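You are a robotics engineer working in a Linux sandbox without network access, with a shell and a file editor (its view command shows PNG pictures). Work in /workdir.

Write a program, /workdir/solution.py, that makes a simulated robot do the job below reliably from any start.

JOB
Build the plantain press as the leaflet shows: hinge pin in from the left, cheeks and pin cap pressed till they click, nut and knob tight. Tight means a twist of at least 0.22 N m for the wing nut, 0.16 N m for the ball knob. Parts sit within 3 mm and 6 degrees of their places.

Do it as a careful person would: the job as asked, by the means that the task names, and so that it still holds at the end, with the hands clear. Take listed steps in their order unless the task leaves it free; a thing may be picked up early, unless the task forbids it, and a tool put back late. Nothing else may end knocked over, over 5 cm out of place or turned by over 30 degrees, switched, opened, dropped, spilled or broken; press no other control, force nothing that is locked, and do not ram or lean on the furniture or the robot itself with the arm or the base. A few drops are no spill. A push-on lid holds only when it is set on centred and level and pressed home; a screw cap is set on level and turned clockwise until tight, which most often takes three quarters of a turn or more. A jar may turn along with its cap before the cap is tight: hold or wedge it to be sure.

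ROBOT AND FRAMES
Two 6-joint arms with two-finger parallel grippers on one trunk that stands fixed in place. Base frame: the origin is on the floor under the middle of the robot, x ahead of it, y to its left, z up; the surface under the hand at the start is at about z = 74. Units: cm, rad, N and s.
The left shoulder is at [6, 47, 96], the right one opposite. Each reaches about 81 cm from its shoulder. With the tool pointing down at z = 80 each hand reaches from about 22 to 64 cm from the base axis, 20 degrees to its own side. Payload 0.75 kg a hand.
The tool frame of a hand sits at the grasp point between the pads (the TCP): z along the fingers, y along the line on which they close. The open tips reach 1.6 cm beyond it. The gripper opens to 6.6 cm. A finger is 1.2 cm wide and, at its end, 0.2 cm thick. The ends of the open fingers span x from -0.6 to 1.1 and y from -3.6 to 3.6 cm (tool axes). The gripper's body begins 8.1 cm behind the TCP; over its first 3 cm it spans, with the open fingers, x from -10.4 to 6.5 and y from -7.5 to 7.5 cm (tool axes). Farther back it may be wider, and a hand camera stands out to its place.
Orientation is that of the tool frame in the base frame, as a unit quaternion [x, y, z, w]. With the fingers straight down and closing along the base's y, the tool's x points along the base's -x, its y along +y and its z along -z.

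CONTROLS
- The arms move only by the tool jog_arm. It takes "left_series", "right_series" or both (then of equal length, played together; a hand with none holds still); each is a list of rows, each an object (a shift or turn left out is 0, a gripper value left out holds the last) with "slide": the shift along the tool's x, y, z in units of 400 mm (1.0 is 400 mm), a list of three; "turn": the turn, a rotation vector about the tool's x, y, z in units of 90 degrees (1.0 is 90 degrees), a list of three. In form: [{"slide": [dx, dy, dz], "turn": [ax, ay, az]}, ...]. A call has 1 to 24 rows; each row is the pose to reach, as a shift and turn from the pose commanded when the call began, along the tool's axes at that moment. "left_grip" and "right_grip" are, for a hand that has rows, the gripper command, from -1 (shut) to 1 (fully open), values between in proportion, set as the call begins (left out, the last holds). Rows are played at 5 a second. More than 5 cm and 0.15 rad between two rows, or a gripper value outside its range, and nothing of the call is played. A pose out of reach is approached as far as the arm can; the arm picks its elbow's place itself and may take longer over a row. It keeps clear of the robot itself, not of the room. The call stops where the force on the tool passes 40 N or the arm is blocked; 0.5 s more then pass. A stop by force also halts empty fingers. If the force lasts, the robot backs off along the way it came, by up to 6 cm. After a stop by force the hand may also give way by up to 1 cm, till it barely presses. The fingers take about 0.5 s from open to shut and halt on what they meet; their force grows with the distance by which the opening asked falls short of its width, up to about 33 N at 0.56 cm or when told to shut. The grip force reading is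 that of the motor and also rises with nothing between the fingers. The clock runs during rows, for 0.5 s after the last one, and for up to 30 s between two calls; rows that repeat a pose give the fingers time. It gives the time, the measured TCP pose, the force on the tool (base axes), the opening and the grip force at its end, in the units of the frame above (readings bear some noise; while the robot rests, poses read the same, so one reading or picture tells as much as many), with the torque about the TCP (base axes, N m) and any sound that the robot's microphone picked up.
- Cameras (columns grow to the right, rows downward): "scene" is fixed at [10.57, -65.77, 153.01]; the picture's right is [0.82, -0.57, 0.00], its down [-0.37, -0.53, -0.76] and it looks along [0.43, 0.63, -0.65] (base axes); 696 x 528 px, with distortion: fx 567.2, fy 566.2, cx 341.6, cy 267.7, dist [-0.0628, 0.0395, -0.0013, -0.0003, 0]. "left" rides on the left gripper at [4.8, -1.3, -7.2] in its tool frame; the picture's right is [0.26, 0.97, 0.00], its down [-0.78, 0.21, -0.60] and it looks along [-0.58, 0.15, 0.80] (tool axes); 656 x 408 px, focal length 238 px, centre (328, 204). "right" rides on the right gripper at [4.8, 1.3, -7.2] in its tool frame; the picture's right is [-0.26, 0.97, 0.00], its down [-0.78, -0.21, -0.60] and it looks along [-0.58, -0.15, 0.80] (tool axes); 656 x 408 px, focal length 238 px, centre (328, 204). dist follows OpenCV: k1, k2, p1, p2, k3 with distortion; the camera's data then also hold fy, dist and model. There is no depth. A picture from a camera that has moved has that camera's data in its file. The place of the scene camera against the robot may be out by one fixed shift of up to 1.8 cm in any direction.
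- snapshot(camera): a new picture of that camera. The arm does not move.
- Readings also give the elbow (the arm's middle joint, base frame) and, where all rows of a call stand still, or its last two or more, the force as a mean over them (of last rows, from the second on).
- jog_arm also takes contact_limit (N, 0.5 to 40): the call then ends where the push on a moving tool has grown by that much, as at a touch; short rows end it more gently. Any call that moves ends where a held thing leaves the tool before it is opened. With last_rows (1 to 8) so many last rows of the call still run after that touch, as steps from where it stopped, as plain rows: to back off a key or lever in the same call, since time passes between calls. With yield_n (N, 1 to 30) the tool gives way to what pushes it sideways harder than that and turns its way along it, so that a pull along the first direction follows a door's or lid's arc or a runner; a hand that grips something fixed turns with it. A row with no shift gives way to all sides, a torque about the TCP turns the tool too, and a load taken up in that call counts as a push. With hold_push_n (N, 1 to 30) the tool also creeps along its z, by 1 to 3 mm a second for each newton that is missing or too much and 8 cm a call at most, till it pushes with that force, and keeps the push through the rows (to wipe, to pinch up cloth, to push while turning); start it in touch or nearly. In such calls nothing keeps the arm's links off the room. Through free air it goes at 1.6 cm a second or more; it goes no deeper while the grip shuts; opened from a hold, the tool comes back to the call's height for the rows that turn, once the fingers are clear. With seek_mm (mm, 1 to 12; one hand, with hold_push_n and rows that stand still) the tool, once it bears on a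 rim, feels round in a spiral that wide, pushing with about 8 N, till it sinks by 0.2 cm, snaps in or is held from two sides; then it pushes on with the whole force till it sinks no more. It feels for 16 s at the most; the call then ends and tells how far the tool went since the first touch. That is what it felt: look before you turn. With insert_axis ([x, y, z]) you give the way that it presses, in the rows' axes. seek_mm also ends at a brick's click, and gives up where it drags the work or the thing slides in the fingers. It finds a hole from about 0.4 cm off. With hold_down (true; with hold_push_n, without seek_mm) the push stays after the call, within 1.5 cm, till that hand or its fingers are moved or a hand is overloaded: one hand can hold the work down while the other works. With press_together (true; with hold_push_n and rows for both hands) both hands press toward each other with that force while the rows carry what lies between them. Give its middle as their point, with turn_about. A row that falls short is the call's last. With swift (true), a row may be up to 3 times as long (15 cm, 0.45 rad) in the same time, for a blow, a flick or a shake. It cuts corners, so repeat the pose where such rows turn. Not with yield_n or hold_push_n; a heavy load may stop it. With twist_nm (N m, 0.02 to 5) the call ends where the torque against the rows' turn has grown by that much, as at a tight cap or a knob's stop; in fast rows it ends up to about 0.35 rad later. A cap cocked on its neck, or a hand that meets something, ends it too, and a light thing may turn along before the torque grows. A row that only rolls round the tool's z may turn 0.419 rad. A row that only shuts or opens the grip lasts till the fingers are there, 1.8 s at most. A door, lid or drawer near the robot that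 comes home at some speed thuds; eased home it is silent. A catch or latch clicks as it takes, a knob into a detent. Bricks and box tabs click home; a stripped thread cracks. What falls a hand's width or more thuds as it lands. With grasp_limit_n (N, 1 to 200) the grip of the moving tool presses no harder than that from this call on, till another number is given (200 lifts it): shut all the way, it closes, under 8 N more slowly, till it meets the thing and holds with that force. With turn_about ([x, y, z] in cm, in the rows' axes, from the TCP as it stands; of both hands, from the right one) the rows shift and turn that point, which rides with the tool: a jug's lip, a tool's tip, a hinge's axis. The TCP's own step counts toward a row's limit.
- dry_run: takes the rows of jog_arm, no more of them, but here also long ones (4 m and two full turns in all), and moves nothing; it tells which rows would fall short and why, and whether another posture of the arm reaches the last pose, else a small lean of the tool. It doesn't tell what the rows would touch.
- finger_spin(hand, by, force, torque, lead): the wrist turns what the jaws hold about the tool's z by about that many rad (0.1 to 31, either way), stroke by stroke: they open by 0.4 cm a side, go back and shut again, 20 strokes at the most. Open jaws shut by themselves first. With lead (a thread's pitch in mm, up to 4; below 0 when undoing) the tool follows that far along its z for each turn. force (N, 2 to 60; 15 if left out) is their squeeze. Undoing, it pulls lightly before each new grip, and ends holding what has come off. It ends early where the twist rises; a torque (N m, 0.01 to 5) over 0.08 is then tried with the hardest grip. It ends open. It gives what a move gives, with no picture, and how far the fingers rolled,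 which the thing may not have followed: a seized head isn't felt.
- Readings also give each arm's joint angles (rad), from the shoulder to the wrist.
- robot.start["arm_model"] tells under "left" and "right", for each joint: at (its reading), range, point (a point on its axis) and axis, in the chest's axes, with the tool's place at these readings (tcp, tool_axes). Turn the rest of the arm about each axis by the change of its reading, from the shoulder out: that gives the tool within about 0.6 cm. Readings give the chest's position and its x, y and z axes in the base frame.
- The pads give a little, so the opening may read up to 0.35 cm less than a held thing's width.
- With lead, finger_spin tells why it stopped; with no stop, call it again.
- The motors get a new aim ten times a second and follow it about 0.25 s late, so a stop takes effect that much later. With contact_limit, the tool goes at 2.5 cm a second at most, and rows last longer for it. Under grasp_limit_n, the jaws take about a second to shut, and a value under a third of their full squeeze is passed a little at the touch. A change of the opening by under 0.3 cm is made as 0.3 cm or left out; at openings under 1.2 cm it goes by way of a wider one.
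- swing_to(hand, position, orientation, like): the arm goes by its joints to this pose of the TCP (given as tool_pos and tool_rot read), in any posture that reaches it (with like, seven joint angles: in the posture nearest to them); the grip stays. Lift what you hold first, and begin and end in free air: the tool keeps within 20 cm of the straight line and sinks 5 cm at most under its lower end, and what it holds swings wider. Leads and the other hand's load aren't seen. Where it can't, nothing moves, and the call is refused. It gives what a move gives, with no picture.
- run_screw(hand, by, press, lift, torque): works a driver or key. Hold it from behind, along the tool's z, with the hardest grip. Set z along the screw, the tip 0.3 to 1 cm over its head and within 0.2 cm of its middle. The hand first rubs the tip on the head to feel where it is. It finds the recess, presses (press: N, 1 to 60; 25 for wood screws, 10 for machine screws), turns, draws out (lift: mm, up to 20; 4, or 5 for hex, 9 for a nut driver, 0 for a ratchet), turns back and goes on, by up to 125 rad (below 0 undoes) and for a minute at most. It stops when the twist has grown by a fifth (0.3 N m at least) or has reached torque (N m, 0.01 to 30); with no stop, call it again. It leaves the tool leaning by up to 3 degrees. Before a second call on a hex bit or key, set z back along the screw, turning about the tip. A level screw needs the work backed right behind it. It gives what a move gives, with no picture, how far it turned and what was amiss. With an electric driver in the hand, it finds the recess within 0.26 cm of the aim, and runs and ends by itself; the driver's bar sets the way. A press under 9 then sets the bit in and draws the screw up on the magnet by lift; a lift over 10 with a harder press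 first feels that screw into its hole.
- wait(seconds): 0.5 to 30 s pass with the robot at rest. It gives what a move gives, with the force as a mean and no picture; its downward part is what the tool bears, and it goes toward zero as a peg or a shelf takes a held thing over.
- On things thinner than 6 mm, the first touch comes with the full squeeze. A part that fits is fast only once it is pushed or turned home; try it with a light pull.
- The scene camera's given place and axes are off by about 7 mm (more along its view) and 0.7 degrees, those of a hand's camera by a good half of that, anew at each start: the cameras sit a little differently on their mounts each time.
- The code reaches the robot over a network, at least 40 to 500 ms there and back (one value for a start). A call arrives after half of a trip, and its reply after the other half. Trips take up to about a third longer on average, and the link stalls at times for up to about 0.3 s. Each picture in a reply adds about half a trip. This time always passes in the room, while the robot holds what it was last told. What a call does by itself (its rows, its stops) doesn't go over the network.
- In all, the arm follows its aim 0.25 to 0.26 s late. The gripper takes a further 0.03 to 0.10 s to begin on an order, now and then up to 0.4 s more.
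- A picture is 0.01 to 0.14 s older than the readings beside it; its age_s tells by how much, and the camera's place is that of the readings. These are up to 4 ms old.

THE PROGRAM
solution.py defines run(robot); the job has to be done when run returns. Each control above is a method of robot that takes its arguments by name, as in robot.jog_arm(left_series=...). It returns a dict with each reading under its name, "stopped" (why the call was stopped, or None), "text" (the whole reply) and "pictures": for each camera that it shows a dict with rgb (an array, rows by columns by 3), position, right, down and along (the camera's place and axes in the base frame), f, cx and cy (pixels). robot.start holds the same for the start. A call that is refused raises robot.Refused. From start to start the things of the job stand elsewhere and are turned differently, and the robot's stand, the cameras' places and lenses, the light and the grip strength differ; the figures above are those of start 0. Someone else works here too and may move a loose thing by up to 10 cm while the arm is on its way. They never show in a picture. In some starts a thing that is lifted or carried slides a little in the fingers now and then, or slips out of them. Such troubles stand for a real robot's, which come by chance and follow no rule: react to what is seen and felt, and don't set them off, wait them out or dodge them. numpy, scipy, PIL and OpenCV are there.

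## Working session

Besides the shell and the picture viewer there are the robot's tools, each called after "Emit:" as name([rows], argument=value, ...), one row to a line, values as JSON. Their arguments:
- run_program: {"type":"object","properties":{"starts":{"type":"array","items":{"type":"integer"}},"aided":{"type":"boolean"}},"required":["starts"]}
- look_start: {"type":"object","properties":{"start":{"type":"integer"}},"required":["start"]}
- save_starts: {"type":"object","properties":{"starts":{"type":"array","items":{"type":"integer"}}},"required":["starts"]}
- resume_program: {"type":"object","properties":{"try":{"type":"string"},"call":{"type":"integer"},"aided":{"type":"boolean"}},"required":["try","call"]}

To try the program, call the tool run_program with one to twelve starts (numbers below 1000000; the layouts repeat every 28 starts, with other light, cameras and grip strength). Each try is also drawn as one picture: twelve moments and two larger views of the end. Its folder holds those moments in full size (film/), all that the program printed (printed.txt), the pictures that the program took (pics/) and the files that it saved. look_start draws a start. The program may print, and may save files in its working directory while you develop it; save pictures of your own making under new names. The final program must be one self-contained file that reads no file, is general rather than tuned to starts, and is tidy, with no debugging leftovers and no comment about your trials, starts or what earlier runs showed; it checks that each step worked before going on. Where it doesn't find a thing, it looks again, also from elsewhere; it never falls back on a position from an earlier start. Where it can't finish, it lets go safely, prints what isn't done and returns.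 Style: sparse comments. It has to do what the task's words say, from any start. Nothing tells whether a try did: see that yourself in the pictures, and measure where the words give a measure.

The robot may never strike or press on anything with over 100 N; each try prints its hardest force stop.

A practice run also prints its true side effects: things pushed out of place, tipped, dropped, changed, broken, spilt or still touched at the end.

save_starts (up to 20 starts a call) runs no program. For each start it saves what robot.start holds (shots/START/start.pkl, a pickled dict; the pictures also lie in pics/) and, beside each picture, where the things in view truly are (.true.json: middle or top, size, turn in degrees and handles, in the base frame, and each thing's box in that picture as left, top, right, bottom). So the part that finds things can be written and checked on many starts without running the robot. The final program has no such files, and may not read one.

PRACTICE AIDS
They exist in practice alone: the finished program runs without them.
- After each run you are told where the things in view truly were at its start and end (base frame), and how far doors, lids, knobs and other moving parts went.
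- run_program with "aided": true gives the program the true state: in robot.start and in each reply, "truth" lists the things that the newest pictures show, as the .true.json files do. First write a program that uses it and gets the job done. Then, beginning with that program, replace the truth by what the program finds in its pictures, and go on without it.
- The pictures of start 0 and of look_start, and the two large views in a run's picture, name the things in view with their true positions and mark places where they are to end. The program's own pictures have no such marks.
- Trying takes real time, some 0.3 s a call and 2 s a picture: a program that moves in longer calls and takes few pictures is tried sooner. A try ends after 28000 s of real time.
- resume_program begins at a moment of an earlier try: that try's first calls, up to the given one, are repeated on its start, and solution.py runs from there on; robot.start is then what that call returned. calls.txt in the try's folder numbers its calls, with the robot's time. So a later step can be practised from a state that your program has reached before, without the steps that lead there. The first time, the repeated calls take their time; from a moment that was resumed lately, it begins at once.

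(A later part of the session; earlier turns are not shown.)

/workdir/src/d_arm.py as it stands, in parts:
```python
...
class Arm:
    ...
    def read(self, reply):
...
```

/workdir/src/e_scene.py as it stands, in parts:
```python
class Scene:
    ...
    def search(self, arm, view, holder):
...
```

```bash
cd /workdir && for r in runs/071_*; do echo "== $r"; grep -n "torque grew\|tighten\|DONE nut\|DONE knob\|TROUBLE" $r/notes.txt | cut -d: -f2- | cut -c1-110 | head -12; done; grep -c "torque grew" runs/06[023]_*/notes.txt | grep -v ":0"
```

```text
== runs/071_start68
[484 808s v131] tighten 2249.91 60 0.39 0.3 1.61 17.04
[485 808s v131] tighten 2253.79 5.0 0.37 0.28 1.63 13.16
[486 810s v131] tighten 2258.04 5.6 0.45 0.36 1.63 8.91
[492 817s v133] DONE nut
[534 892s v144]  ROBOT jog_arm ['stopped in row 4 (left hand): the torque grew by the amount asked']
[595 991s v144] tighten 2173.2 60 0.67 0.58 3.59 -24.07
[602 1002s v146] DONE knob
== runs/071_start69
[484 1018s v131] tighten 2245.63 60 0.37 0.26 1.57 25.38
[485 1019s v131] tighten 2251.45 7.0 0.43 0.32 1.57 19.56
[486 1020s v131] tighten 2255.85 5.0 0.42 0.31 1.57 15.16
[487 1022s v131] tighten 2259.72 5.0 0.44 0.33 1.61 11.29
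[488 1023s v131] tighten 2263.46 5.0 0.51 0.4 1.61 7.56
[494 1033s v133] DONE nut
[536 1128s v144]  ROBOT jog_arm ['stopped in row 4 (left hand): the torque grew by the amount asked']
[597 1252s v144] tighten 2174.84 60 0.77 0.67 3.6 -24.28
[604 1265s v146] DONE knob
== runs/071_start70
[504 1028s v132] tighten 2192.57 60 0.19 0.11 1.56 -99.87
[506 1030s v132] tighten 2235.94 30.0 0.29 0.21 1.6 -143.24
[507 1032s v132] tighten 2245.12 10.5 0.37 0.29 1.6 -152.42
[510 1038s v132] tighten 2249.16 5.0 0.31 0.23 1.6 23.59
[511 1039s v132] tighten 2256.87 9.1 0.38 0.3 1.6 15.88
[512 1041s v132] tighten 2260.62 5.0 0.41 0.33 1.63 12.13
[513 1042s v132] tighten 2264.14 5.0 0.39 0.31 1.63 8.61
[514 1043s v132] tighten 2267.88 5.0 0.5 0.42 1.63 4.87
[520 1053s v134] DONE nut
[560 1140s v145]  ROBOT jog_arm ['stopped in row 4 (left hand): the torque grew by the amount asked']
[621 1261s v145] tighten 2192.71 60 0.54 0.45 3.5 -37.71
[628 1275s v147] DONE knob
== runs/071_start71
[476 875s v128] tighten 2254.85 60 0.44 0.33 1.6 16.51
[477 876s v128] tighten 2258.67 5.0 0.41 0.3 1.6 12.69
[478 877s v128] tighten 2262.33 5.0 0.5 0.39 1.62 9.03
[484 886s v130] DONE nut
[591 1085s v142] tighten 2137.3 60 0.22 0.12 3.46 12.72
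[592 1086s v142] tighten 2147.23 11.2 0.39 0.29 3.46 2.79
[598 1096s v144] DONE knob
== runs/071_start72
[457 774s v127] tighten 2247.69 60 0.39 0.27 1.6 27.06
[458 775s v127] tighten 2252.72 6.3 0.4 0.28 1.62 22.03
[459 776s v127] tighten 2257.02 5.6 0.4 0.28 1.6 17.73
[460 778s v127] tighten 2261.54 5.6 0.48 0.36 1.62 13.21
[466 786s v129] DONE nut
[570 962s v140] tighten 2188.79 60 0.57 0.47 3.58 -32.66
[577 974s v142] DONE knob
== runs/071_start73
[461 789s v128] tighten 2244.06 60 0.35 0.25 1.57 33.57
[462 790s v128] tighten 2250.37 7.7 0.42 0.32 1.57 27.25
[463 791s v128] tighten 2253.88 5.0 0.44 0.34 1.57 23.74
[464 792s v128] tighten 2257.6 5.0 0.42 0.32 1.6 20.03
[465 794s v128] tighten 2260.98 5.0 0.46 0.36 1.6 16.65
[471 802s v130] DONE nut
[573 977s v141] tighten 2176.06 60 1.01 0.9 3.58 -13.86
[580 988s v143] DONE knob
== runs/071_start74
[508 858s v140] tighten 2186.99 60 0.23 0.13 1.6 -100.16
[509 859s v140] tighten 2201.03 15.0 0.22 0.12 1.6 -114.2
[510 860s v140] tighten 2214.82 15.0 0.22 0.12 1.6 -127.99
[511 861s v140] tighten 2228.62 15.0 0.32 0.22 1.6 -141.78
[512 862s v140] tighten 2236.94 9.8 0.3 0.2 1.6 -150.1
[515 867s v140] tighten 2246.86 11.2 0.36 0.26 1.6 19.61
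[516 868s v140] tighten 2252.33 7.0 0.4 0.3 1.6 14.15
[517 869s v140] tighten 2255.68 5.0 0.46 0.36 1.61 10.8
[523 878s v142] DONE nut
[565 956s v154]  ROBOT jog_arm ['stopped in row 4 (left hand): the torque grew by the amount asked']
[626 1058s v154] tighten 2183.5 60 0.66 0.55 3.5 -18.42
[633 1069s v156] DONE knob
== runs/071_start75
[472 881s v129] tighten 2188.87 60 0.33 0.23 1.57 -94.73
[473 882s v129] tighten 2196.85 9.1 0.34 0.24 1.59 -102.71
[474 883s v129] tighten 2203.99 8.4 0.53 0.43 1.62 -109.85
[482 901s v131] DONE nut
[582 1090s v142] tighten 2192.01 60 0.91 0.82 3.48 -38.83
[589 1103s v144] DONE knob
[691 1225s v186] TROUBLE the punch stays twisted
[801 1363s v229] TROUBLE the punch stays twisted
[916 1507s v272] TROUBLE the punch stays twisted
[1025 1642s v315] TROUBLE the punch stays twisted
[1134 1776s v358] TROUBLE the punch stays twisted
[1241 1908s v401] TROUBLE the punch stays twisted
== runs/071_start76
[223 391s v65] TROUBLE the lever has left the fingers
[523 979s v134] tighten 2246.29 60 0.38 0.29 1.58 17.46
[524 980s v134] tighten 2250.33 5.0 0.37 0.28 1.58 13.42
[525 981s v134] tighten 2254.32 5.6 0.39 0.3 1.58 9.43
[526 982s v134] tighten 2258.21 5.0 0.42 0.33 1.62 5.54
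[527 984s v134] tighten 2261.9 5.0 0.44 0.35 1.58 1.85
[528 985s v134] tighten 2265.07 5.0 0.5 0.41 1.62 -1.32
[534 995s v136] DONE nut
[632 1172s v147] tighten 2173.73 60 0.74 0.63 3.56 -2.96
[639 1183s v149] DONE knob
== runs/071_start77
[499 875s v139] tighten 2191.94 60 0.21 0.12 1.58 -113.54
[500 876s v139] tighten 2206.14 15.0 0.2 0.11 1.58 -127.75
[501 877s v139] tighten 2219.77 15.0 0.24 0.15 1.58 -141.37
[502 878s v139] tighten 2233.41 14.7 0.29 0.2 1.58 -155.01
[505 883s v139] tighten 2243.9 11.2 0.36 0.27 1.58 14.22
[506 884s v139] tighten 2249.06 6.3 0.37 0.28 1.6 9.06
[507 885s v139] tighten 2253.53 5.6 0.41 0.32 1.62 4.59
[508 886s v139] tighten 2257.42 5.0 0.44 0.35 1.62 0.71
[509 887s v139] tighten 2261.15 5.0 0.45 0.36 1.62 -3.03
[515 897s v141] DONE nut
[612 1072s v152] tighten 2132.81 60 0.21 0.12 3.49 27.13
[613 1073s v152] tighten 2142.4 10.85 0.3 0.21 3.49 17.54
== runs/071_start78
[491 858s v130] tighten 2248.52 60 0.38 0.28 1.6 37.23
[492 860s v130] tighten 2252.93 5.6 0.44 0.34 1.6 32.81
[493 860s v130] tighten 2256.67 5.0 0.48 0.38 1.61 29.07
[499 868s v132] DONE nut
[600 1049s v143] tighten 2187.19 60 0.8 0.69 3.5 -26.01
[607 1061s v145] DONE knob
== runs/071_start79
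[493 845s v130] tighten 2251.67 60 0.44 0.33 1.58 7.53
[494 846s v130] tighten 2255.59 5.0 0.41 0.3 1.58 3.61
[495 847s v130] tighten 2259.49 5.0 0.43 0.32 1.58 -0.28
[496 848s v130] tighten 2263.34 5.0 0.47 0.36 1.58 -4.13
[502 858s v132] DONE nut
[607 1042s v143] tighten 2181.01 60 1.01 0.91 3.53 -36.55
[614 1055s v145] DONE knob
runs/060_start38/notes.txt:1
runs/060_start40/notes.txt:1
runs/060_start41/notes.txt:1
runs/062_start47/notes.txt:1
runs/062_start50/notes.txt:1
runs/063_start56/notes.txt:1
runs/063_start62/notes.txt:1
```

```bash
cd /workdir && for r in runs/071_* runs/076_*; do echo "$r $(grep -m1 'above' $r/notes.txt | cut -d' ' -f4-5) $(awk '/DONE washer/{f=1} /DONE nut/{f=0} f' $r/notes.txt | grep tighten | tail -1 | cut -d' ' -f5-) | $(awk '/DONE pin/{f=1} /DONE nut/{f=0} f' $r/notes.txt | grep 'find washer' | tail -1 | cut -d' ' -f6-) | $(awk '/DONE washer/{f=1} /DONE nut/{f=0} f' $r/notes.txt | grep 'find nut' | tail -1 | cut -d' ' -f6-)"; done; cat m7.py
```

```text
runs/071_start68 above 0.75 2258.04 5.6 0.45 0.36 1.63 8.91 | 0.94 [ 0.05  0.06  0.04 -0.06  0.09 40.1 ] | 0.88 [ 0.07  0.16 -0.02  0.32  0.44 87.45]
runs/071_start69 above 0.73 2263.46 5.0 0.51 0.4 1.61 7.56 | 0.92 [-0.1   0.04  0.   -0.05  0.02  0.09] | 0.84 [-0.03  0.17  0.07  0.2   0.62 85.05]
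runs/071_start70 above 0.72 2267.88 5.0 0.5 0.42 1.63 4.87 | 0.98 [ -0.11   0.07   0.01  -0.04  -0.01 -19.79] | 0.86 [ 0.1   0.21 -0.07 -0.61  0.62 79.65]
runs/071_start71 above 0.78 2262.33 5.0 0.5 0.39 1.62 9.03 | 0.94 [ 0.04  0.07  0.02 -0.03  0.03  0.19] | 0.88 [ 0.04  0.25 -0.05 -0.12  0.55 80.45]
runs/071_start72 above 0.83 2261.54 5.6 0.48 0.36 1.62 13.21 | 0.96 [  0.13   0.03   0.03  -0.1    0.07 -20.13] | 0.86 [ 0.07  0.14 -0.05  0.36  0.62 82.22]
runs/071_start73 above 0.76 2260.98 5.0 0.46 0.36 1.6 16.65 | 0.93 [-0.08 -0.08  0.01 -0.01  0.01  0.02] | 0.82 [ 0.08  0.16 -0.02 -0.38 -0.46 84.98]
runs/071_start74 above 0.62 2255.68 5.0 0.46 0.36 1.61 10.8 | 0.94 [ 0.08 -0.03  0.01 -0.03  0.07 60.16] | 0.82 [ 0.02  0.27 -0.04  0.45 -0.36 93.18]
runs/071_start75 above 0.93 2203.99 8.4 0.53 0.43 1.62 -109.85 | 0.91 [ 0.07  0.05  0.02 -0.05  0.03 19.87] | 0.73 [ -0.03   0.28  -0.01  -1.45   1.03 -41.12]
runs/071_start76 above 0.8 2265.07 5.0 0.5 0.41 1.62 -1.32 | 0.89 [ 0.09 -0.08  0.02 -0.03  0.05 20.03] | 0.78 [-0.    0.12  0.04 -0.9   0.07 61.34]
runs/071_start77 above 0.78 2261.15 5.0 0.45 0.36 1.62 -3.03 | 1.0 [-0.02  0.09  0.02 -0.04  0.05 20.16] | 0.86 [ 0.04  0.28 -0.1  -2.04  0.73 59.86]
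runs/071_start78 above 0.66 2256.67 5.0 0.48 0.38 1.61 29.07 | 0.85 [ 0.03 -0.03  0.02 -0.09  0.1  19.74] | 0.86 [ 0.09 -0.03 -0.05  0.28  0.38 94.  ]
runs/071_start79 above 0.74 2263.34 5.0 0.47 0.36 1.58 -4.13 | 0.92 [ 0.1  -0.06  0.03 -0.05  0.06 19.77] | 0.86 [ 0.04 -0.05 -0.03 -0.7   0.   61.29]
runs/076_start80 above 0.84 2282.22 5.0 0.62 0.53 1.73 -16.89 | 0.94 [ 0.12  0.03  0.03 -0.06  0.07 20.07] | 0.85 [-0.01  0.28  0.01 -0.22  0.29 69.93]
runs/076_start81 above 0.73 2277.44 5.0 0.56 0.46 1.63 -1.28 | 0.89 [ -0.08  -0.03  -0.01  -0.1    0.03 -19.67] | 0.67 [-0.01  0.22  0.   -0.74 -0.05 71.88]
runs/076_start82 above 0.69 2273.02 5.0 0.58 0.48 1.62 -9.91 | 0.9 [ 0.08  0.05  0.01 -0.05  0.07 19.84] | 0.72 [ 0.06  0.14 -0.02 -0.41  0.   63.72]
runs/076_start83 above 0.82 2284.54 5.0 0.61 0.51 1.7 -26.11 | 0.9 [ 0.06  0.02  0.02 -0.1   0.1  -0.26] | 0.76 [ 0.02  0.24 -0.06 -0.69  0.42 48.92]
runs/076_start84 above 0.84 2285.67 5.0 0.64 0.54 1.69 -9.85 | 0.96 [-0.05 -0.06 -0.   -0.04  0.05  0.16] | 0.79 [ 0.01  0.3  -0.03 -0.06  0.5  68.99]
runs/076_start85 above 0.72 2260.93 5.0 0.56 0.45 1.62 -11.98 | 0.92 [-0.09  0.01  0.   -0.11  0.06  0.14] | 0.77 [-0.02  0.29 -0.02 -2.21 -0.13 55.59]
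runs/076_start86 above 0.69 2277.54 5.0 0.56 0.46 1.66 -28.07 | 0.96 [ 0.15  0.08  0.02 -0.08  0.08 19.66] | 0.83 [ 0.07  0.26 -0.02 -0.68  0.49 51.75]
runs/076_start87 above 0.79 2272.93 5.0 0.59 0.49 1.61 -13.37 | 0.98 [ 0.01  0.05  0.02 -0.05  0.04 39.82] | 0.79 [ 0.01  0.18  0.01 -1.2   0.06 53.62]
runs/076_start88 above 0.76 2274.68 5.0 0.56 0.46 1.64 -3.21 | 0.99 [ 0.01  0.13  0.02 -0.07  0.11 20.47] | 0.77 [ 0.06  0.23 -0.02 -0.29  0.35 72.55]
runs/076_start89 above 0.78 2270.86 5.0 0.59 0.49 1.62 -3.14 | 0.93 [-0.02 -0.1   0.01 -0.04  0.04 19.57] | 0.82 [-0.04  0.11  0.03  0.2   0.42 74.37]
runs/076_start90 above 0.82 2275.17 7.0 0.55 0.47 1.63 -0.75 | 0.87 [ 0.05  0.06  0.02 -0.03  0.06 19.94] | 0.83 [ 0.06  0.03  0.04  0.11  0.68 74.59]
runs/076_start91 above 0.84 2207.69 5.0 0.57 0.48 1.62 -123.78 | 0.91 [-0.03 -0.06  0.02 -0.05  0.04  0.03] | 0.76 [  0.02   0.18   0.01   0.65   0.11 -53.03]
def truth(S,tag):
    out=S.robot.snapshot(camera='scene');T={t['name']:t for t in out['truth']}
    note('RESULT',tag,*['%s %s'%(n,T[k].get('yaw')) for n,k in (('b','press base'),('l','press lever'),('p','punch'),('n','wing nut'),('w','thick washer')) if k in T],'M',S.left.moment[2],'q5',np.degrees(S.left.q[5]),S.left.width)
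    return T
def pinch(S,part,z,yaw):
    arm=S.left
    arm.grip(SPIN_OPENING if part=='nut' else FULL_OPENING,1)
    pose=S.whereabouts('nut') if part=='nut' else S.place_of('punch')
    grip=hand(0,0,z,yaw)@shift(z=-FINGERTIP[2])
    if part=='nut': grip=S.best_turn(arm,'nut',pose,grip,SPIN_OPENING,TWOFOLD)[1]@grip
    S.travel(arm,shift(z=9)@pose@grip)
    for h in (4,0):
        S.see(arm,'base',None,ON_LEVER);S.nut_turned(arm)
        pose=S.whereabouts('nut') if part=='nut' else S.place_of('punch')
        arm.move(shift(z=h)@pose@grip,pace=0.8)
    arm.settle(pose@grip,FINGERTIP,DOWNWARD,0.08);arm.grip(0,5)
    return pose@grip
def leave(S,goal):
    S.left.grip(FULL_OPENING);S.left.move(shift(z=7)@goal,pace=1.2)
def nut(S,step,most,count=30):
    arm=S.left
    goal=pinch(S,'nut',0.43,90);S.nut_turned(arm);ts=[];ms=[];ws=[]
    for i in range(count):
        arm.roll(arm.q+arm.slack[:,0],step,1);ms.append(arm.moment[2]);ts.append(S.nut_turned(arm));ws.append(arm.width)
        if abs(ms[-1])>most: break
    note('RESULT','nut',' '.join('%.0f:%.2f'%t for t in zip(np.cumsum(ts),ms)));note('RESULT','   ',*ws);leave(S,goal);truth(S,'after')
def punch(S,step):
    arm=S.left
    goal=pinch(S,'punch',1.75,12*np.sign(step));S.nut_turned(arm);ts=[]
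    for i in range(5):
        arm.roll(arm.q+arm.slack[:,0],step,1);ts.append(S.nut_turned(arm))
    note('RESULT','creep',sum(ts),np.array(ts),arm.moment[2]);leave(S,goal);truth(S,'after')
def main(robot):
    S=restore(robot,Job);arm=S.left
    truth(S,'start')
    nut(S,5,0.8);punch(S,-5)
    nut(S,5,1.05);punch(S,-5)
    nut(S,-5,2,30);nut(S,5,0.8,36)
```

```bash
cd /workdir && cut -c1-170 runs/073_start75/notes.txt | grep -v "look base\|find " | head -90; echo; cut -c1-170 runs/075_start75/notes.txt | grep -v "look base" | head -80
```

```text
[590 0s v-1] RESULT start b -91.0 l -93.0 p 170.0 n -128.0 w -74.0 M -0.07 q5 59.03 5.59
[590 0s v-1] RESULT ('wing nut', [36.2, 6.2, 83.6], 0) ('punch', [36.2, 6.2, 80.5], 0) ('thick washer', [36.2, 6.3, 82.3], 0) ('press lever', [34.0, 6.3, 81.8], 0)
[594 1108s v1] nut turned 3.67 0.83 -2.05 -0.02 6.59 37.2
[597 1112s v3] nut turned 0.0 0.69 -2.07 -0.05 6.59 36.87
[600 1117s v4] nut turned 0.52 0.51 -1.04 -0.02 4.29 36.91
[602 1119s v5] nut turned 0.36 0.56 1.86 -0.6 4.29 40.58
[604 1121s v6] nut turned -0.49 0.56 2.65 -0.61 4.32 43.79
[606 1122s v7] nut turned 0.32 0.49 2.64 -0.58 4.32 47.14
[608 1124s v8] nut turned -0.31 0.53 2.66 -0.48 4.29 50.85
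[610 1126s v9] nut turned 0.04 0.49 2.64 -0.39 4.29 54.57
[610 1126s v9] RESULT creep -0.08 [ 0.36 -0.49  0.32 -0.31  0.04] -0.39
[613 1131s v9] RESULT after b -91.0 l -89.0 p 175.0 n -124.0 w -70.0 M 0.09 q5 36.8 6.56
[617 1136s v11] nut turned -0.45 0.81 2.53 0.04 6.56 60.87
[620 1140s v13] nut turned 0.23 0.71 2.48 0.04 6.56 61.14
[623 1145s v14] nut turned 0.27 0.55 0.01 0.05 4.29 60.99
[625 1147s v15] nut turned -0.06 0.5 -2.49 0.46 4.29 57.36
[627 1149s v16] nut turned 0.02 0.56 -2.65 0.39 4.29 53.52
[629 1150s v17] nut turned -0.19 0.57 -2.89 0.68 4.27 50.14
[631 1152s v18] nut turned 0.14 0.48 -2.92 0.82 4.29 47.39
[633 1154s v19] nut turned 0.16 0.55 -3.19 0.76 4.29 44.36
[633 1154s v19] RESULT creep 0.08 [-0.06  0.02 -0.19  0.14  0.16] 0.76
[636 1159s v19] RESULT after b -91.0 l -93.0 p 171.0 n -128.0 w -73.0 M 0.02 q5 61.14 6.59
[641 1171s v21] nut turned -0.78 0.94 -1.31 0.09 5.59 -78.15
[644 1175s v23] nut turned 0.13 0.89 -1.37 -0.04 5.59 -77.03
[647 1180s v24] nut turned 0.1 0.76 -1.59 0.03 1.67 -77.34
[649 1182s v25] nut turned 0.08 0.81 -2.33 0.13 1.67 -81.55
[651 1184s v26] nut turned -0.03 0.82 -2.33 0.12 1.67 -86.25
[653 1186s v27] nut turned 0.09 0.78 -1.87 0.06 1.65 -90.69
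[655 1187s v28] nut turned 0.01 0.67 -0.59 0.04 1.59 -95.38
[657 1189s v29] nut turned 0.04 0.78 -1.48 0.09 1.57 -99.69
[659 1191s v30] nut turned 0.13 0.77 -2.46 0.29 1.57 -103.76
[661 1192s v31] nut turned -0.23 0.8 -2.64 0.38 1.59 -107.76
[663 1194s v32] nut turned -1.27 0.68 -2.61 0.46 1.62 -111.34
[665 1196s v33] nut turned -2.74 0.68 -2.59 0.54 1.62 -114.61
[667 1198s v34] nut turned -2.59 0.72 -2.84 0.55 1.62 -118.21
[667 1198s v34] RESULT nut -6.52 [0.13 0.12 0.06 0.04 0.09 0.29 0.38 0.46 0.54 0.55]
[667 1198s v34] RESULT     [ 0.1 -0.   0.1  0.   0.   0.1 -0.2 -1.3 -2.7 -2.6]
[670 1204s v34] RESULT after b -91.0 l -93.0 p 171.0 n -134.0 w -74.0 M -0.06 q5 -77.37 6.59
[675 1214s v36] nut turned 0.36 0.85 -1.37 0.02 6.59 37.39
[678 1218s v38] nut turned 0.06 0.69 -1.39 0.02 6.59 37.15
[684 1228s v39] nut turned 0.58 0.55 -0.7 -0.01 4.29 36.81
[686 1230s v40] nut turned -0.2 0.56 1.68 -0.57 4.29 40.48
[688 1232s v41] nut turned 0.17 0.54 2.78 -0.59 4.32 44.38
[690 1234s v42] nut turned 0.22 0.49 2.82 -0.57 4.32 48.04
[692 1235s v43] nut turned -0.77 0.5 2.6 -0.36 4.29 52.15
[694 1237s v44] nut turned 0.14 0.51 2.78 -0.49 4.27 55.93
[694 1237s v44] RESULT creep -0.44 [-0.2   0.17  0.22 -0.77  0.14] -0.49
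[697 1242s v44] RESULT after b -91.0 l -89.0 p 175.0 n -130.0 w -70.0 M 0.0 q5 37.35 6.56
[702 1253s v46] nut turned -0.3 0.91 2.52 0.02 5.56 -78.66
[705 1256s v48] nut turned 0.31 0.92 2.49 0.01 5.56 -79.18
[708 1262s v49] nut turned 0.0 0.79 2.57 0.03 1.67 -78.89
[710 1264s v50] nut turned -0.28 0.83 2.41 -0.16 1.67 -74.41
[712 1265s v51] nut turned 0.09 0.78 2.4 -0.16 1.65 -70.14
[714 1267s v52] nut turned 0.0 0.79 2.3 -0.11 1.62 -65.44
[716 1269s v53] nut turned 0.16 0.79 2.13 -0.02 1.59 -60.6
[718 1270s v54] nut turned -6.14 0.44 2.28 -0.19 1.57 -56.34
[720 1272s v55] nut turned 7.04 0.82 2.41 -0.33 1.59 -52.39
[722 1274s v56] nut turned 3.59 0.8 2.39 -0.32 1.59 -48.58
[724 1276s v57] nut turned 3.8 0.74 2.49 -0.3 1.59 -44.63
[726 1277s v58] nut turned 3.92 0.74 2.59 -0.24 1.59 -40.44
[726 1277s v58] RESULT nut 12.19 [-0.16 -0.16 -0.11 -0.02 -0.19 -0.33 -0.32 -0.3  -0.24]
[726 1277s v58] RESULT     [-0.3  0.1  0.   0.2 -6.1  7.   3.6  3.8  3.9]
[729 1283s v58] RESULT after b -91.0 l -89.0 p 175.0 n -118.0 w -70.0 M 0.11 q5 -78.55 6.56
[734 1293s v60] nut turned -0.14 0.79 2.63 -0.07 6.56 37.16
[737 1297s v62] nut turned 0.35 0.73 2.59 0.05 6.56 37.48
[742 1306s v63] nut turned 0.3 0.51 0.6 0.05 4.29 36.84
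[744 1308s v64] nut turned -0.1 0.51 2.75 -0.86 4.29 39.97
[746 1309s v65] nut turned 0.09 0.54 2.64 -0.67 4.32 43.72
[748 1311s v66] nut turned -0.22 0.5 2.62 -0.6 4.32 47.46
[750 1313s v67] nut turned 0.2 0.48 2.66 -0.52 4.29 51.2
[752 1315s v68] nut turned 0.07 0.52 2.71 -0.38 4.29 55.24
[752 1315s v68] RESULT creep 0.05 [-0.1   0.09 -0.22  0.2   0.07] -0.38
[755 1319s v68] RESULT after b -91.0 l -89.0 p 175.0 n -118.0 w -70.0 M 0.06 q5 37.46 6.56
[760 1330s v70] nut turned -0.79 0.96 2.52 -0.02 5.56 -65.58
[763 1333s v72] nut turned 0.14 0.84 2.46 0.02 5.56 -66.46
[768 1342s v73] nut turned 0.04 0.76 2.44 -0.01 1.67 -66.72
[770 1343s v74] nut turned -0.03 0.74 2.42 -0.2 1.67 -62.24
[772 1345s v75] nut turned 0.14 0.88 2.08 -0.12 1.65 -57.75
[774 1347s v76] nut turned -0.11 0.82 2.36 -0.07 1.65 -53.17
[776 1348s v77] nut turned 0.28 0.86 2.23 -0.04 1.59 -48.54
[778 1350s v78] nut turned 0.18 0.78 2.37 -0.19 1.59 -44.15
[780 1352s v79] nut turned 3.83 0.78 2.31 -0.2 1.59 -39.88
[782 1353s v80] nut turned 3.97 0.79 2.4 -0.18 1.59 -35.67
[784 1355s v81] nut turned 4.44 0.86 2.49 -0.18 1.59 -31.24
[784 1355s v81] RESULT nut 12.7 [-0.2  -0.12 -0.07 -0.04 -0.19 -0.2  -0.18 -0.18]
[784 1355s v81] RESULT     [-0.   0.1 -0.1  0.3  0.2  3.8  4.   4.4]
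[787 1360s v81] RESULT after b -91.0 l -89.0 p 175.0 n -105.0 w -69.0 M 0.02 q5 -66.62 6.59
[792 1370s v83] nut turned -0.11 0.82 2.63 0.04 6.59 37.19
[795 1374s v85] nut turned 0.31 0.75 2.63 -0.02 6.59 37.18
[804 1389s v86] nut turned 0.44 0.42 1.53 0.01 4.29 37.19

[593 1115s v0] find nut 0.93 [  0.02   0.29  -0.03   0.11   0.04 -38.48]
[595 1118s v1] find nut 0.94 [  0.03   0.29  -0.03   0.11   0.04 -37.17]
[597 1122s v1] above 0 [ 0.01  0.06  0.05 -0.05 -0.21  0.07]
[601 1135s v1] tighten 118.57 60 0.24 0.12 1.57 -67.99
[602 1137s v1] tighten 132.85 15.0 0.31 0.2 1.57 -82.27
[603 1138s v1] tighten 146.75 15.0 0.32 0.21 1.57 -96.16
[605 1142s v1] tighten 190.25 30.0 0.45 0.32 0.49 -139.67
[606 1143s v1] tighten 197.77 9.1 0.44 0.31 0.41 -147.18
[607 1145s v1] tighten 206.49 9.8 0.49 0.36 0.54 -155.91
[608 1147s v1] back 206.49 -0.01 [0.05 0.03] [0.1  0.13 0.15]
[610 1150s v1] tighten 212.08 6.3 0.29 0.16 1.57 18.08
[611 1152s v1] tighten 225.78 15.0 0.51 0.38 1.62 4.39
[612 1153s v1] tighten 229.49 5.0 0.49 0.36 1.62 0.68
[613 1154s v1] tighten 234.33 6.3 0.61 0.48 1.62 -4.17
[613 1154s v1] checkpoint spun nut
[618 1164s v2] find lever 0.97 [ 0.    0.28 -0.03  0.11  0.01 -2.64]
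[619 1164s v3] find nut 0.79 [ 0.02  0.29 -0.03  0.    0.   68.66]
[624 1172s v5] nut turned 0.22 0.83 -2.49 -0.05 6.59 36.67
[627 1176s v7] nut turned 0.09 0.54 -2.48 -0.02 6.59 36.71
[630 1180s v8] nut turned -0.13 0.58 -1.05 0.03 4.32 36.81
[632 1182s v9] nut turned 0.39 0.53 1.68 -0.61 4.32 40.25
[634 1184s v10] nut turned 0.4 0.56 2.81 -0.58 4.32 43.84
[636 1185s v11] nut turned 0.42 0.68 2.89 -0.58 4.32 47.39
[638 1187s v12] nut turned 0.58 0.68 2.94 -0.46 4.29 51.0
[640 1188s v13] nut turned 0.4 0.68 2.74 -0.38 4.29 55.1
[642 1190s v14] nut turned 0.28 0.61 2.86 -0.61 4.27 58.59
[644 1192s v15] nut turned 0.66 0.53 2.89 -0.81 4.27 61.61
[646 1194s v16] nut turned 0.76 0.6 2.88 -0.9 4.29 64.48
[653 1204s v18] nut turned 0.24 0.82 2.4 0.03 6.59 37.29
[656 1208s v20] nut turned -0.2 0.63 2.5 0.01 6.59 37.11
[659 1212s v21] nut turned -0.13 0.61 0.78 -0.01 4.27 36.97
[661 1213s v22] nut turned 0.39 0.56 2.78 -0.77 4.27 40.09
[663 1215s v23] nut turned 0.51 0.56 2.78 -0.92 4.29 42.85
[665 1216s v24] nut turned 0.54 0.59 2.69 -0.73 4.29 46.02
[670 1226s v25] find lever 0.94 [-0.08 -0.33 -0.03  0.1  -0.    2.49]
[670 1226s v25] aside -0.84
[678 1238s v27] find lever 0.95 [-0.   -0.06 -0.03  0.11  0.   -0.26]
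[678 1238s v27] aside -0.01
[678 1238s v27] checkpoint truing up
[678 1238s v27] DONE truing up
[680 1245s v27] checkpoint clearing the hands
[680 1245s v27] DONE clearing the hands
```

```bash
cd /workdir && python3 - <<'P'
import glob,re
for r in sorted(glob.glob('runs/071_*')+glob.glob('runs/076_*')):
    L=open(r+'/notes.txt').read().splitlines()
    ab=[l.split()[4] for l in L if ' above ' in l][:2]
    strokes=[];cur=None;n=0
    for l in L:
        m=re.search(r'nut turned (\S+) (\S+) (\S+) (\S+) (\S+)',l)
        if m:
            t,sh,_,mo,w=map(float,m.groups())
            if w>6: 
                if cur: strokes.append(cur)
                cur=None
            elif cur is None: cur=[]
            else: cur.append(t)
    if cur: strokes.append(cur)
    print(r[5:],ab,[(len(s),round(sum(s),1)) for s in strokes][:5])
P
grep -n "tighten\|spin \|back \|above\|TROUBLE" runs/076_start91/notes.txt | tail -32 | cut -c1-130
```

```text
071_start68 ['0.75', '0.88'] [(8, 3.4), (4, 1.7)]
071_start69 ['0.73', '0.8'] [(8, 4.6)]
071_start70 ['0.72', '0.81'] [(8, 4.4)]
071_start71 ['0.78', '0.92'] [(8, 4.1)]
071_start72 ['0.83', '0.89'] [(8, 3.4), (5, 1.9)]
071_start73 ['0.76', '0.87'] [(8, 3.6), (3, 1.5)]
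071_start74 ['0.62', '0.8'] [(8, 3.9), (4, 1.7)]
071_start75 ['0.93', '0.87'] [(8, -0.0), (8, -0.1), (8, 0.3), (8, 0.4), (8, -0.1)]
071_start76 ['0.8', '0.93'] [(8, 3.2), (4, 2.2)]
071_start77 ['0.78', '0.91'] [(8, 3.6), (4, 1.9)]
071_start78 ['0.66', '0.88'] [(8, 2.9), (4, 2.1)]
071_start79 ['0.74', '0.87'] [(8, 3.6), (3, 1.8)]
076_start80 ['0.84', '0.85'] [(8, 2.9), (7, 3.1)]
076_start81 ['0.73', '0.83'] [(8, 3.4), (4, 2.1)]
076_start82 ['0.69', '0.8'] [(8, 3.0), (5, 2.1)]
076_start83 ['0.82', '0.82'] [(8, 2.4), (4, 2.9)]
076_start84 ['0.84', '0.82'] [(8, 2.8), (6, 2.5)]
076_start85 ['0.72', '0.78'] [(8, 3.7), (3, 1.4)]
076_start86 ['0.69', '0.85'] [(8, 2.7), (5, 3.5)]
076_start87 ['0.79', '0.84'] [(8, 2.5), (4, 3.1)]
076_start88 ['0.76', '0.86'] [(8, 4.3)]
076_start89 ['0.78', '0.79'] [(8, 4.9)]
076_start90 ['0.82', '0.85'] [(8, 3.6), (4, 1.9)]
076_start91 ['0.84', '0.86'] [(8, -0.0), (8, 0.0), (8, -0.2), (8, 0.5), (8, 0.0)]
523:[585 1054s v142] tighten 2184.01 60 0.78 0.68 3.58 -21.3
577:[690 1172s v186] TROUBLE the punch stays twisted
585:[705 1200s v189] above 0.0 [-0.03 -0.    0.12 -0.37  0.29 -0.13]
586:[709 1212s v189] spin 59.26 60 0.14 0.04 1.57 -19.1
587:[710 1214s v189] spin 118.33 60 0.29 0.0 1.18 -78.16
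588:[711 1216s v189] back 118.33 -0.11 [-0.03  0.45] [0.1  0.14 0.29]
589:[713 1220s v189] tighten 176.17 60 1.01 0.87 1.5 -135.97
641:[822 1347s v233] TROUBLE the punch stays twisted
649:[841 1380s v236] above 0.0 [-0.03 -0.01 -0.03 -0.05 -0.16  0.07]
650:[845 1392s v236] spin 59.44 60 0.18 0.08 1.56 -40.78
651:[846 1395s v236] spin 118.99 60 0.23 0.09 1.5 -100.33
652:[847 1397s v236] back 118.99 -0.0 [ 0.04 -0.24] [0.1  0.18 0.23]
653:[849 1402s v236] tighten 176.82 60 0.83 0.65 1.72 21.34
705:[958 1522s v280] TROUBLE the punch stays twisted
713:[972 1547s v283] above 0.0 [-0.06 -0.    0.03  0.39 -0.03 -0.08]
714:[976 1560s v283] tighten 59.29 60 0.24 0.14 1.56 -44.76
715:[977 1561s v283] tighten 73.72 15.0 0.31 0.21 1.58 -59.18
716:[978 1563s v283] tighten 87.76 15.0 0.34 0.24 1.64 -73.23
717:[979 1564s v283] spin 101.97 14.7 0.08 -0.02 1.54 -87.44
718:[980 1566s v283] tighten 129.54 29.4 0.61 0.52 1.49 -115.0
770:[1090 1695s v327] TROUBLE the punch stays twisted
778:[1105 1722s v330] above 0.0 [-0.02 -0.03 -0.01 -0.12  0.02  0.18]
779:[1109 1734s v330] spin 59.64 60 0.14 0.04 1.57 -20.48
780:[1110 1737s v330] spin 119.3 60 0.19 0.07 1.64 -80.14
781:[1111 1739s v330] tighten 177.42 60 0.95 0.81 1.54 -138.26
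833:[1217 1863s v374] TROUBLE the punch stays twisted
841:[1230 1888s v377] above 0.0 [-0.03 -0.05  0.    0.28 -0.09  0.05]
842:[1234 1900s v377] spin 59.17 60 0.16 0.06 1.56 -40.46
843:[1235 1903s v377] spin 118.3 60 0.22 0.09 1.51 -99.59
844:[1236 1906s v377] back 118.3 -0.02 [ 0.03 -0.31] [0.1  0.16 0.22]
845:[1238 1910s v377] tighten 176.63 60 0.79 0.63 1.72 21.61
897:[1348 2035s v421] TROUBLE the punch stays twisted
```

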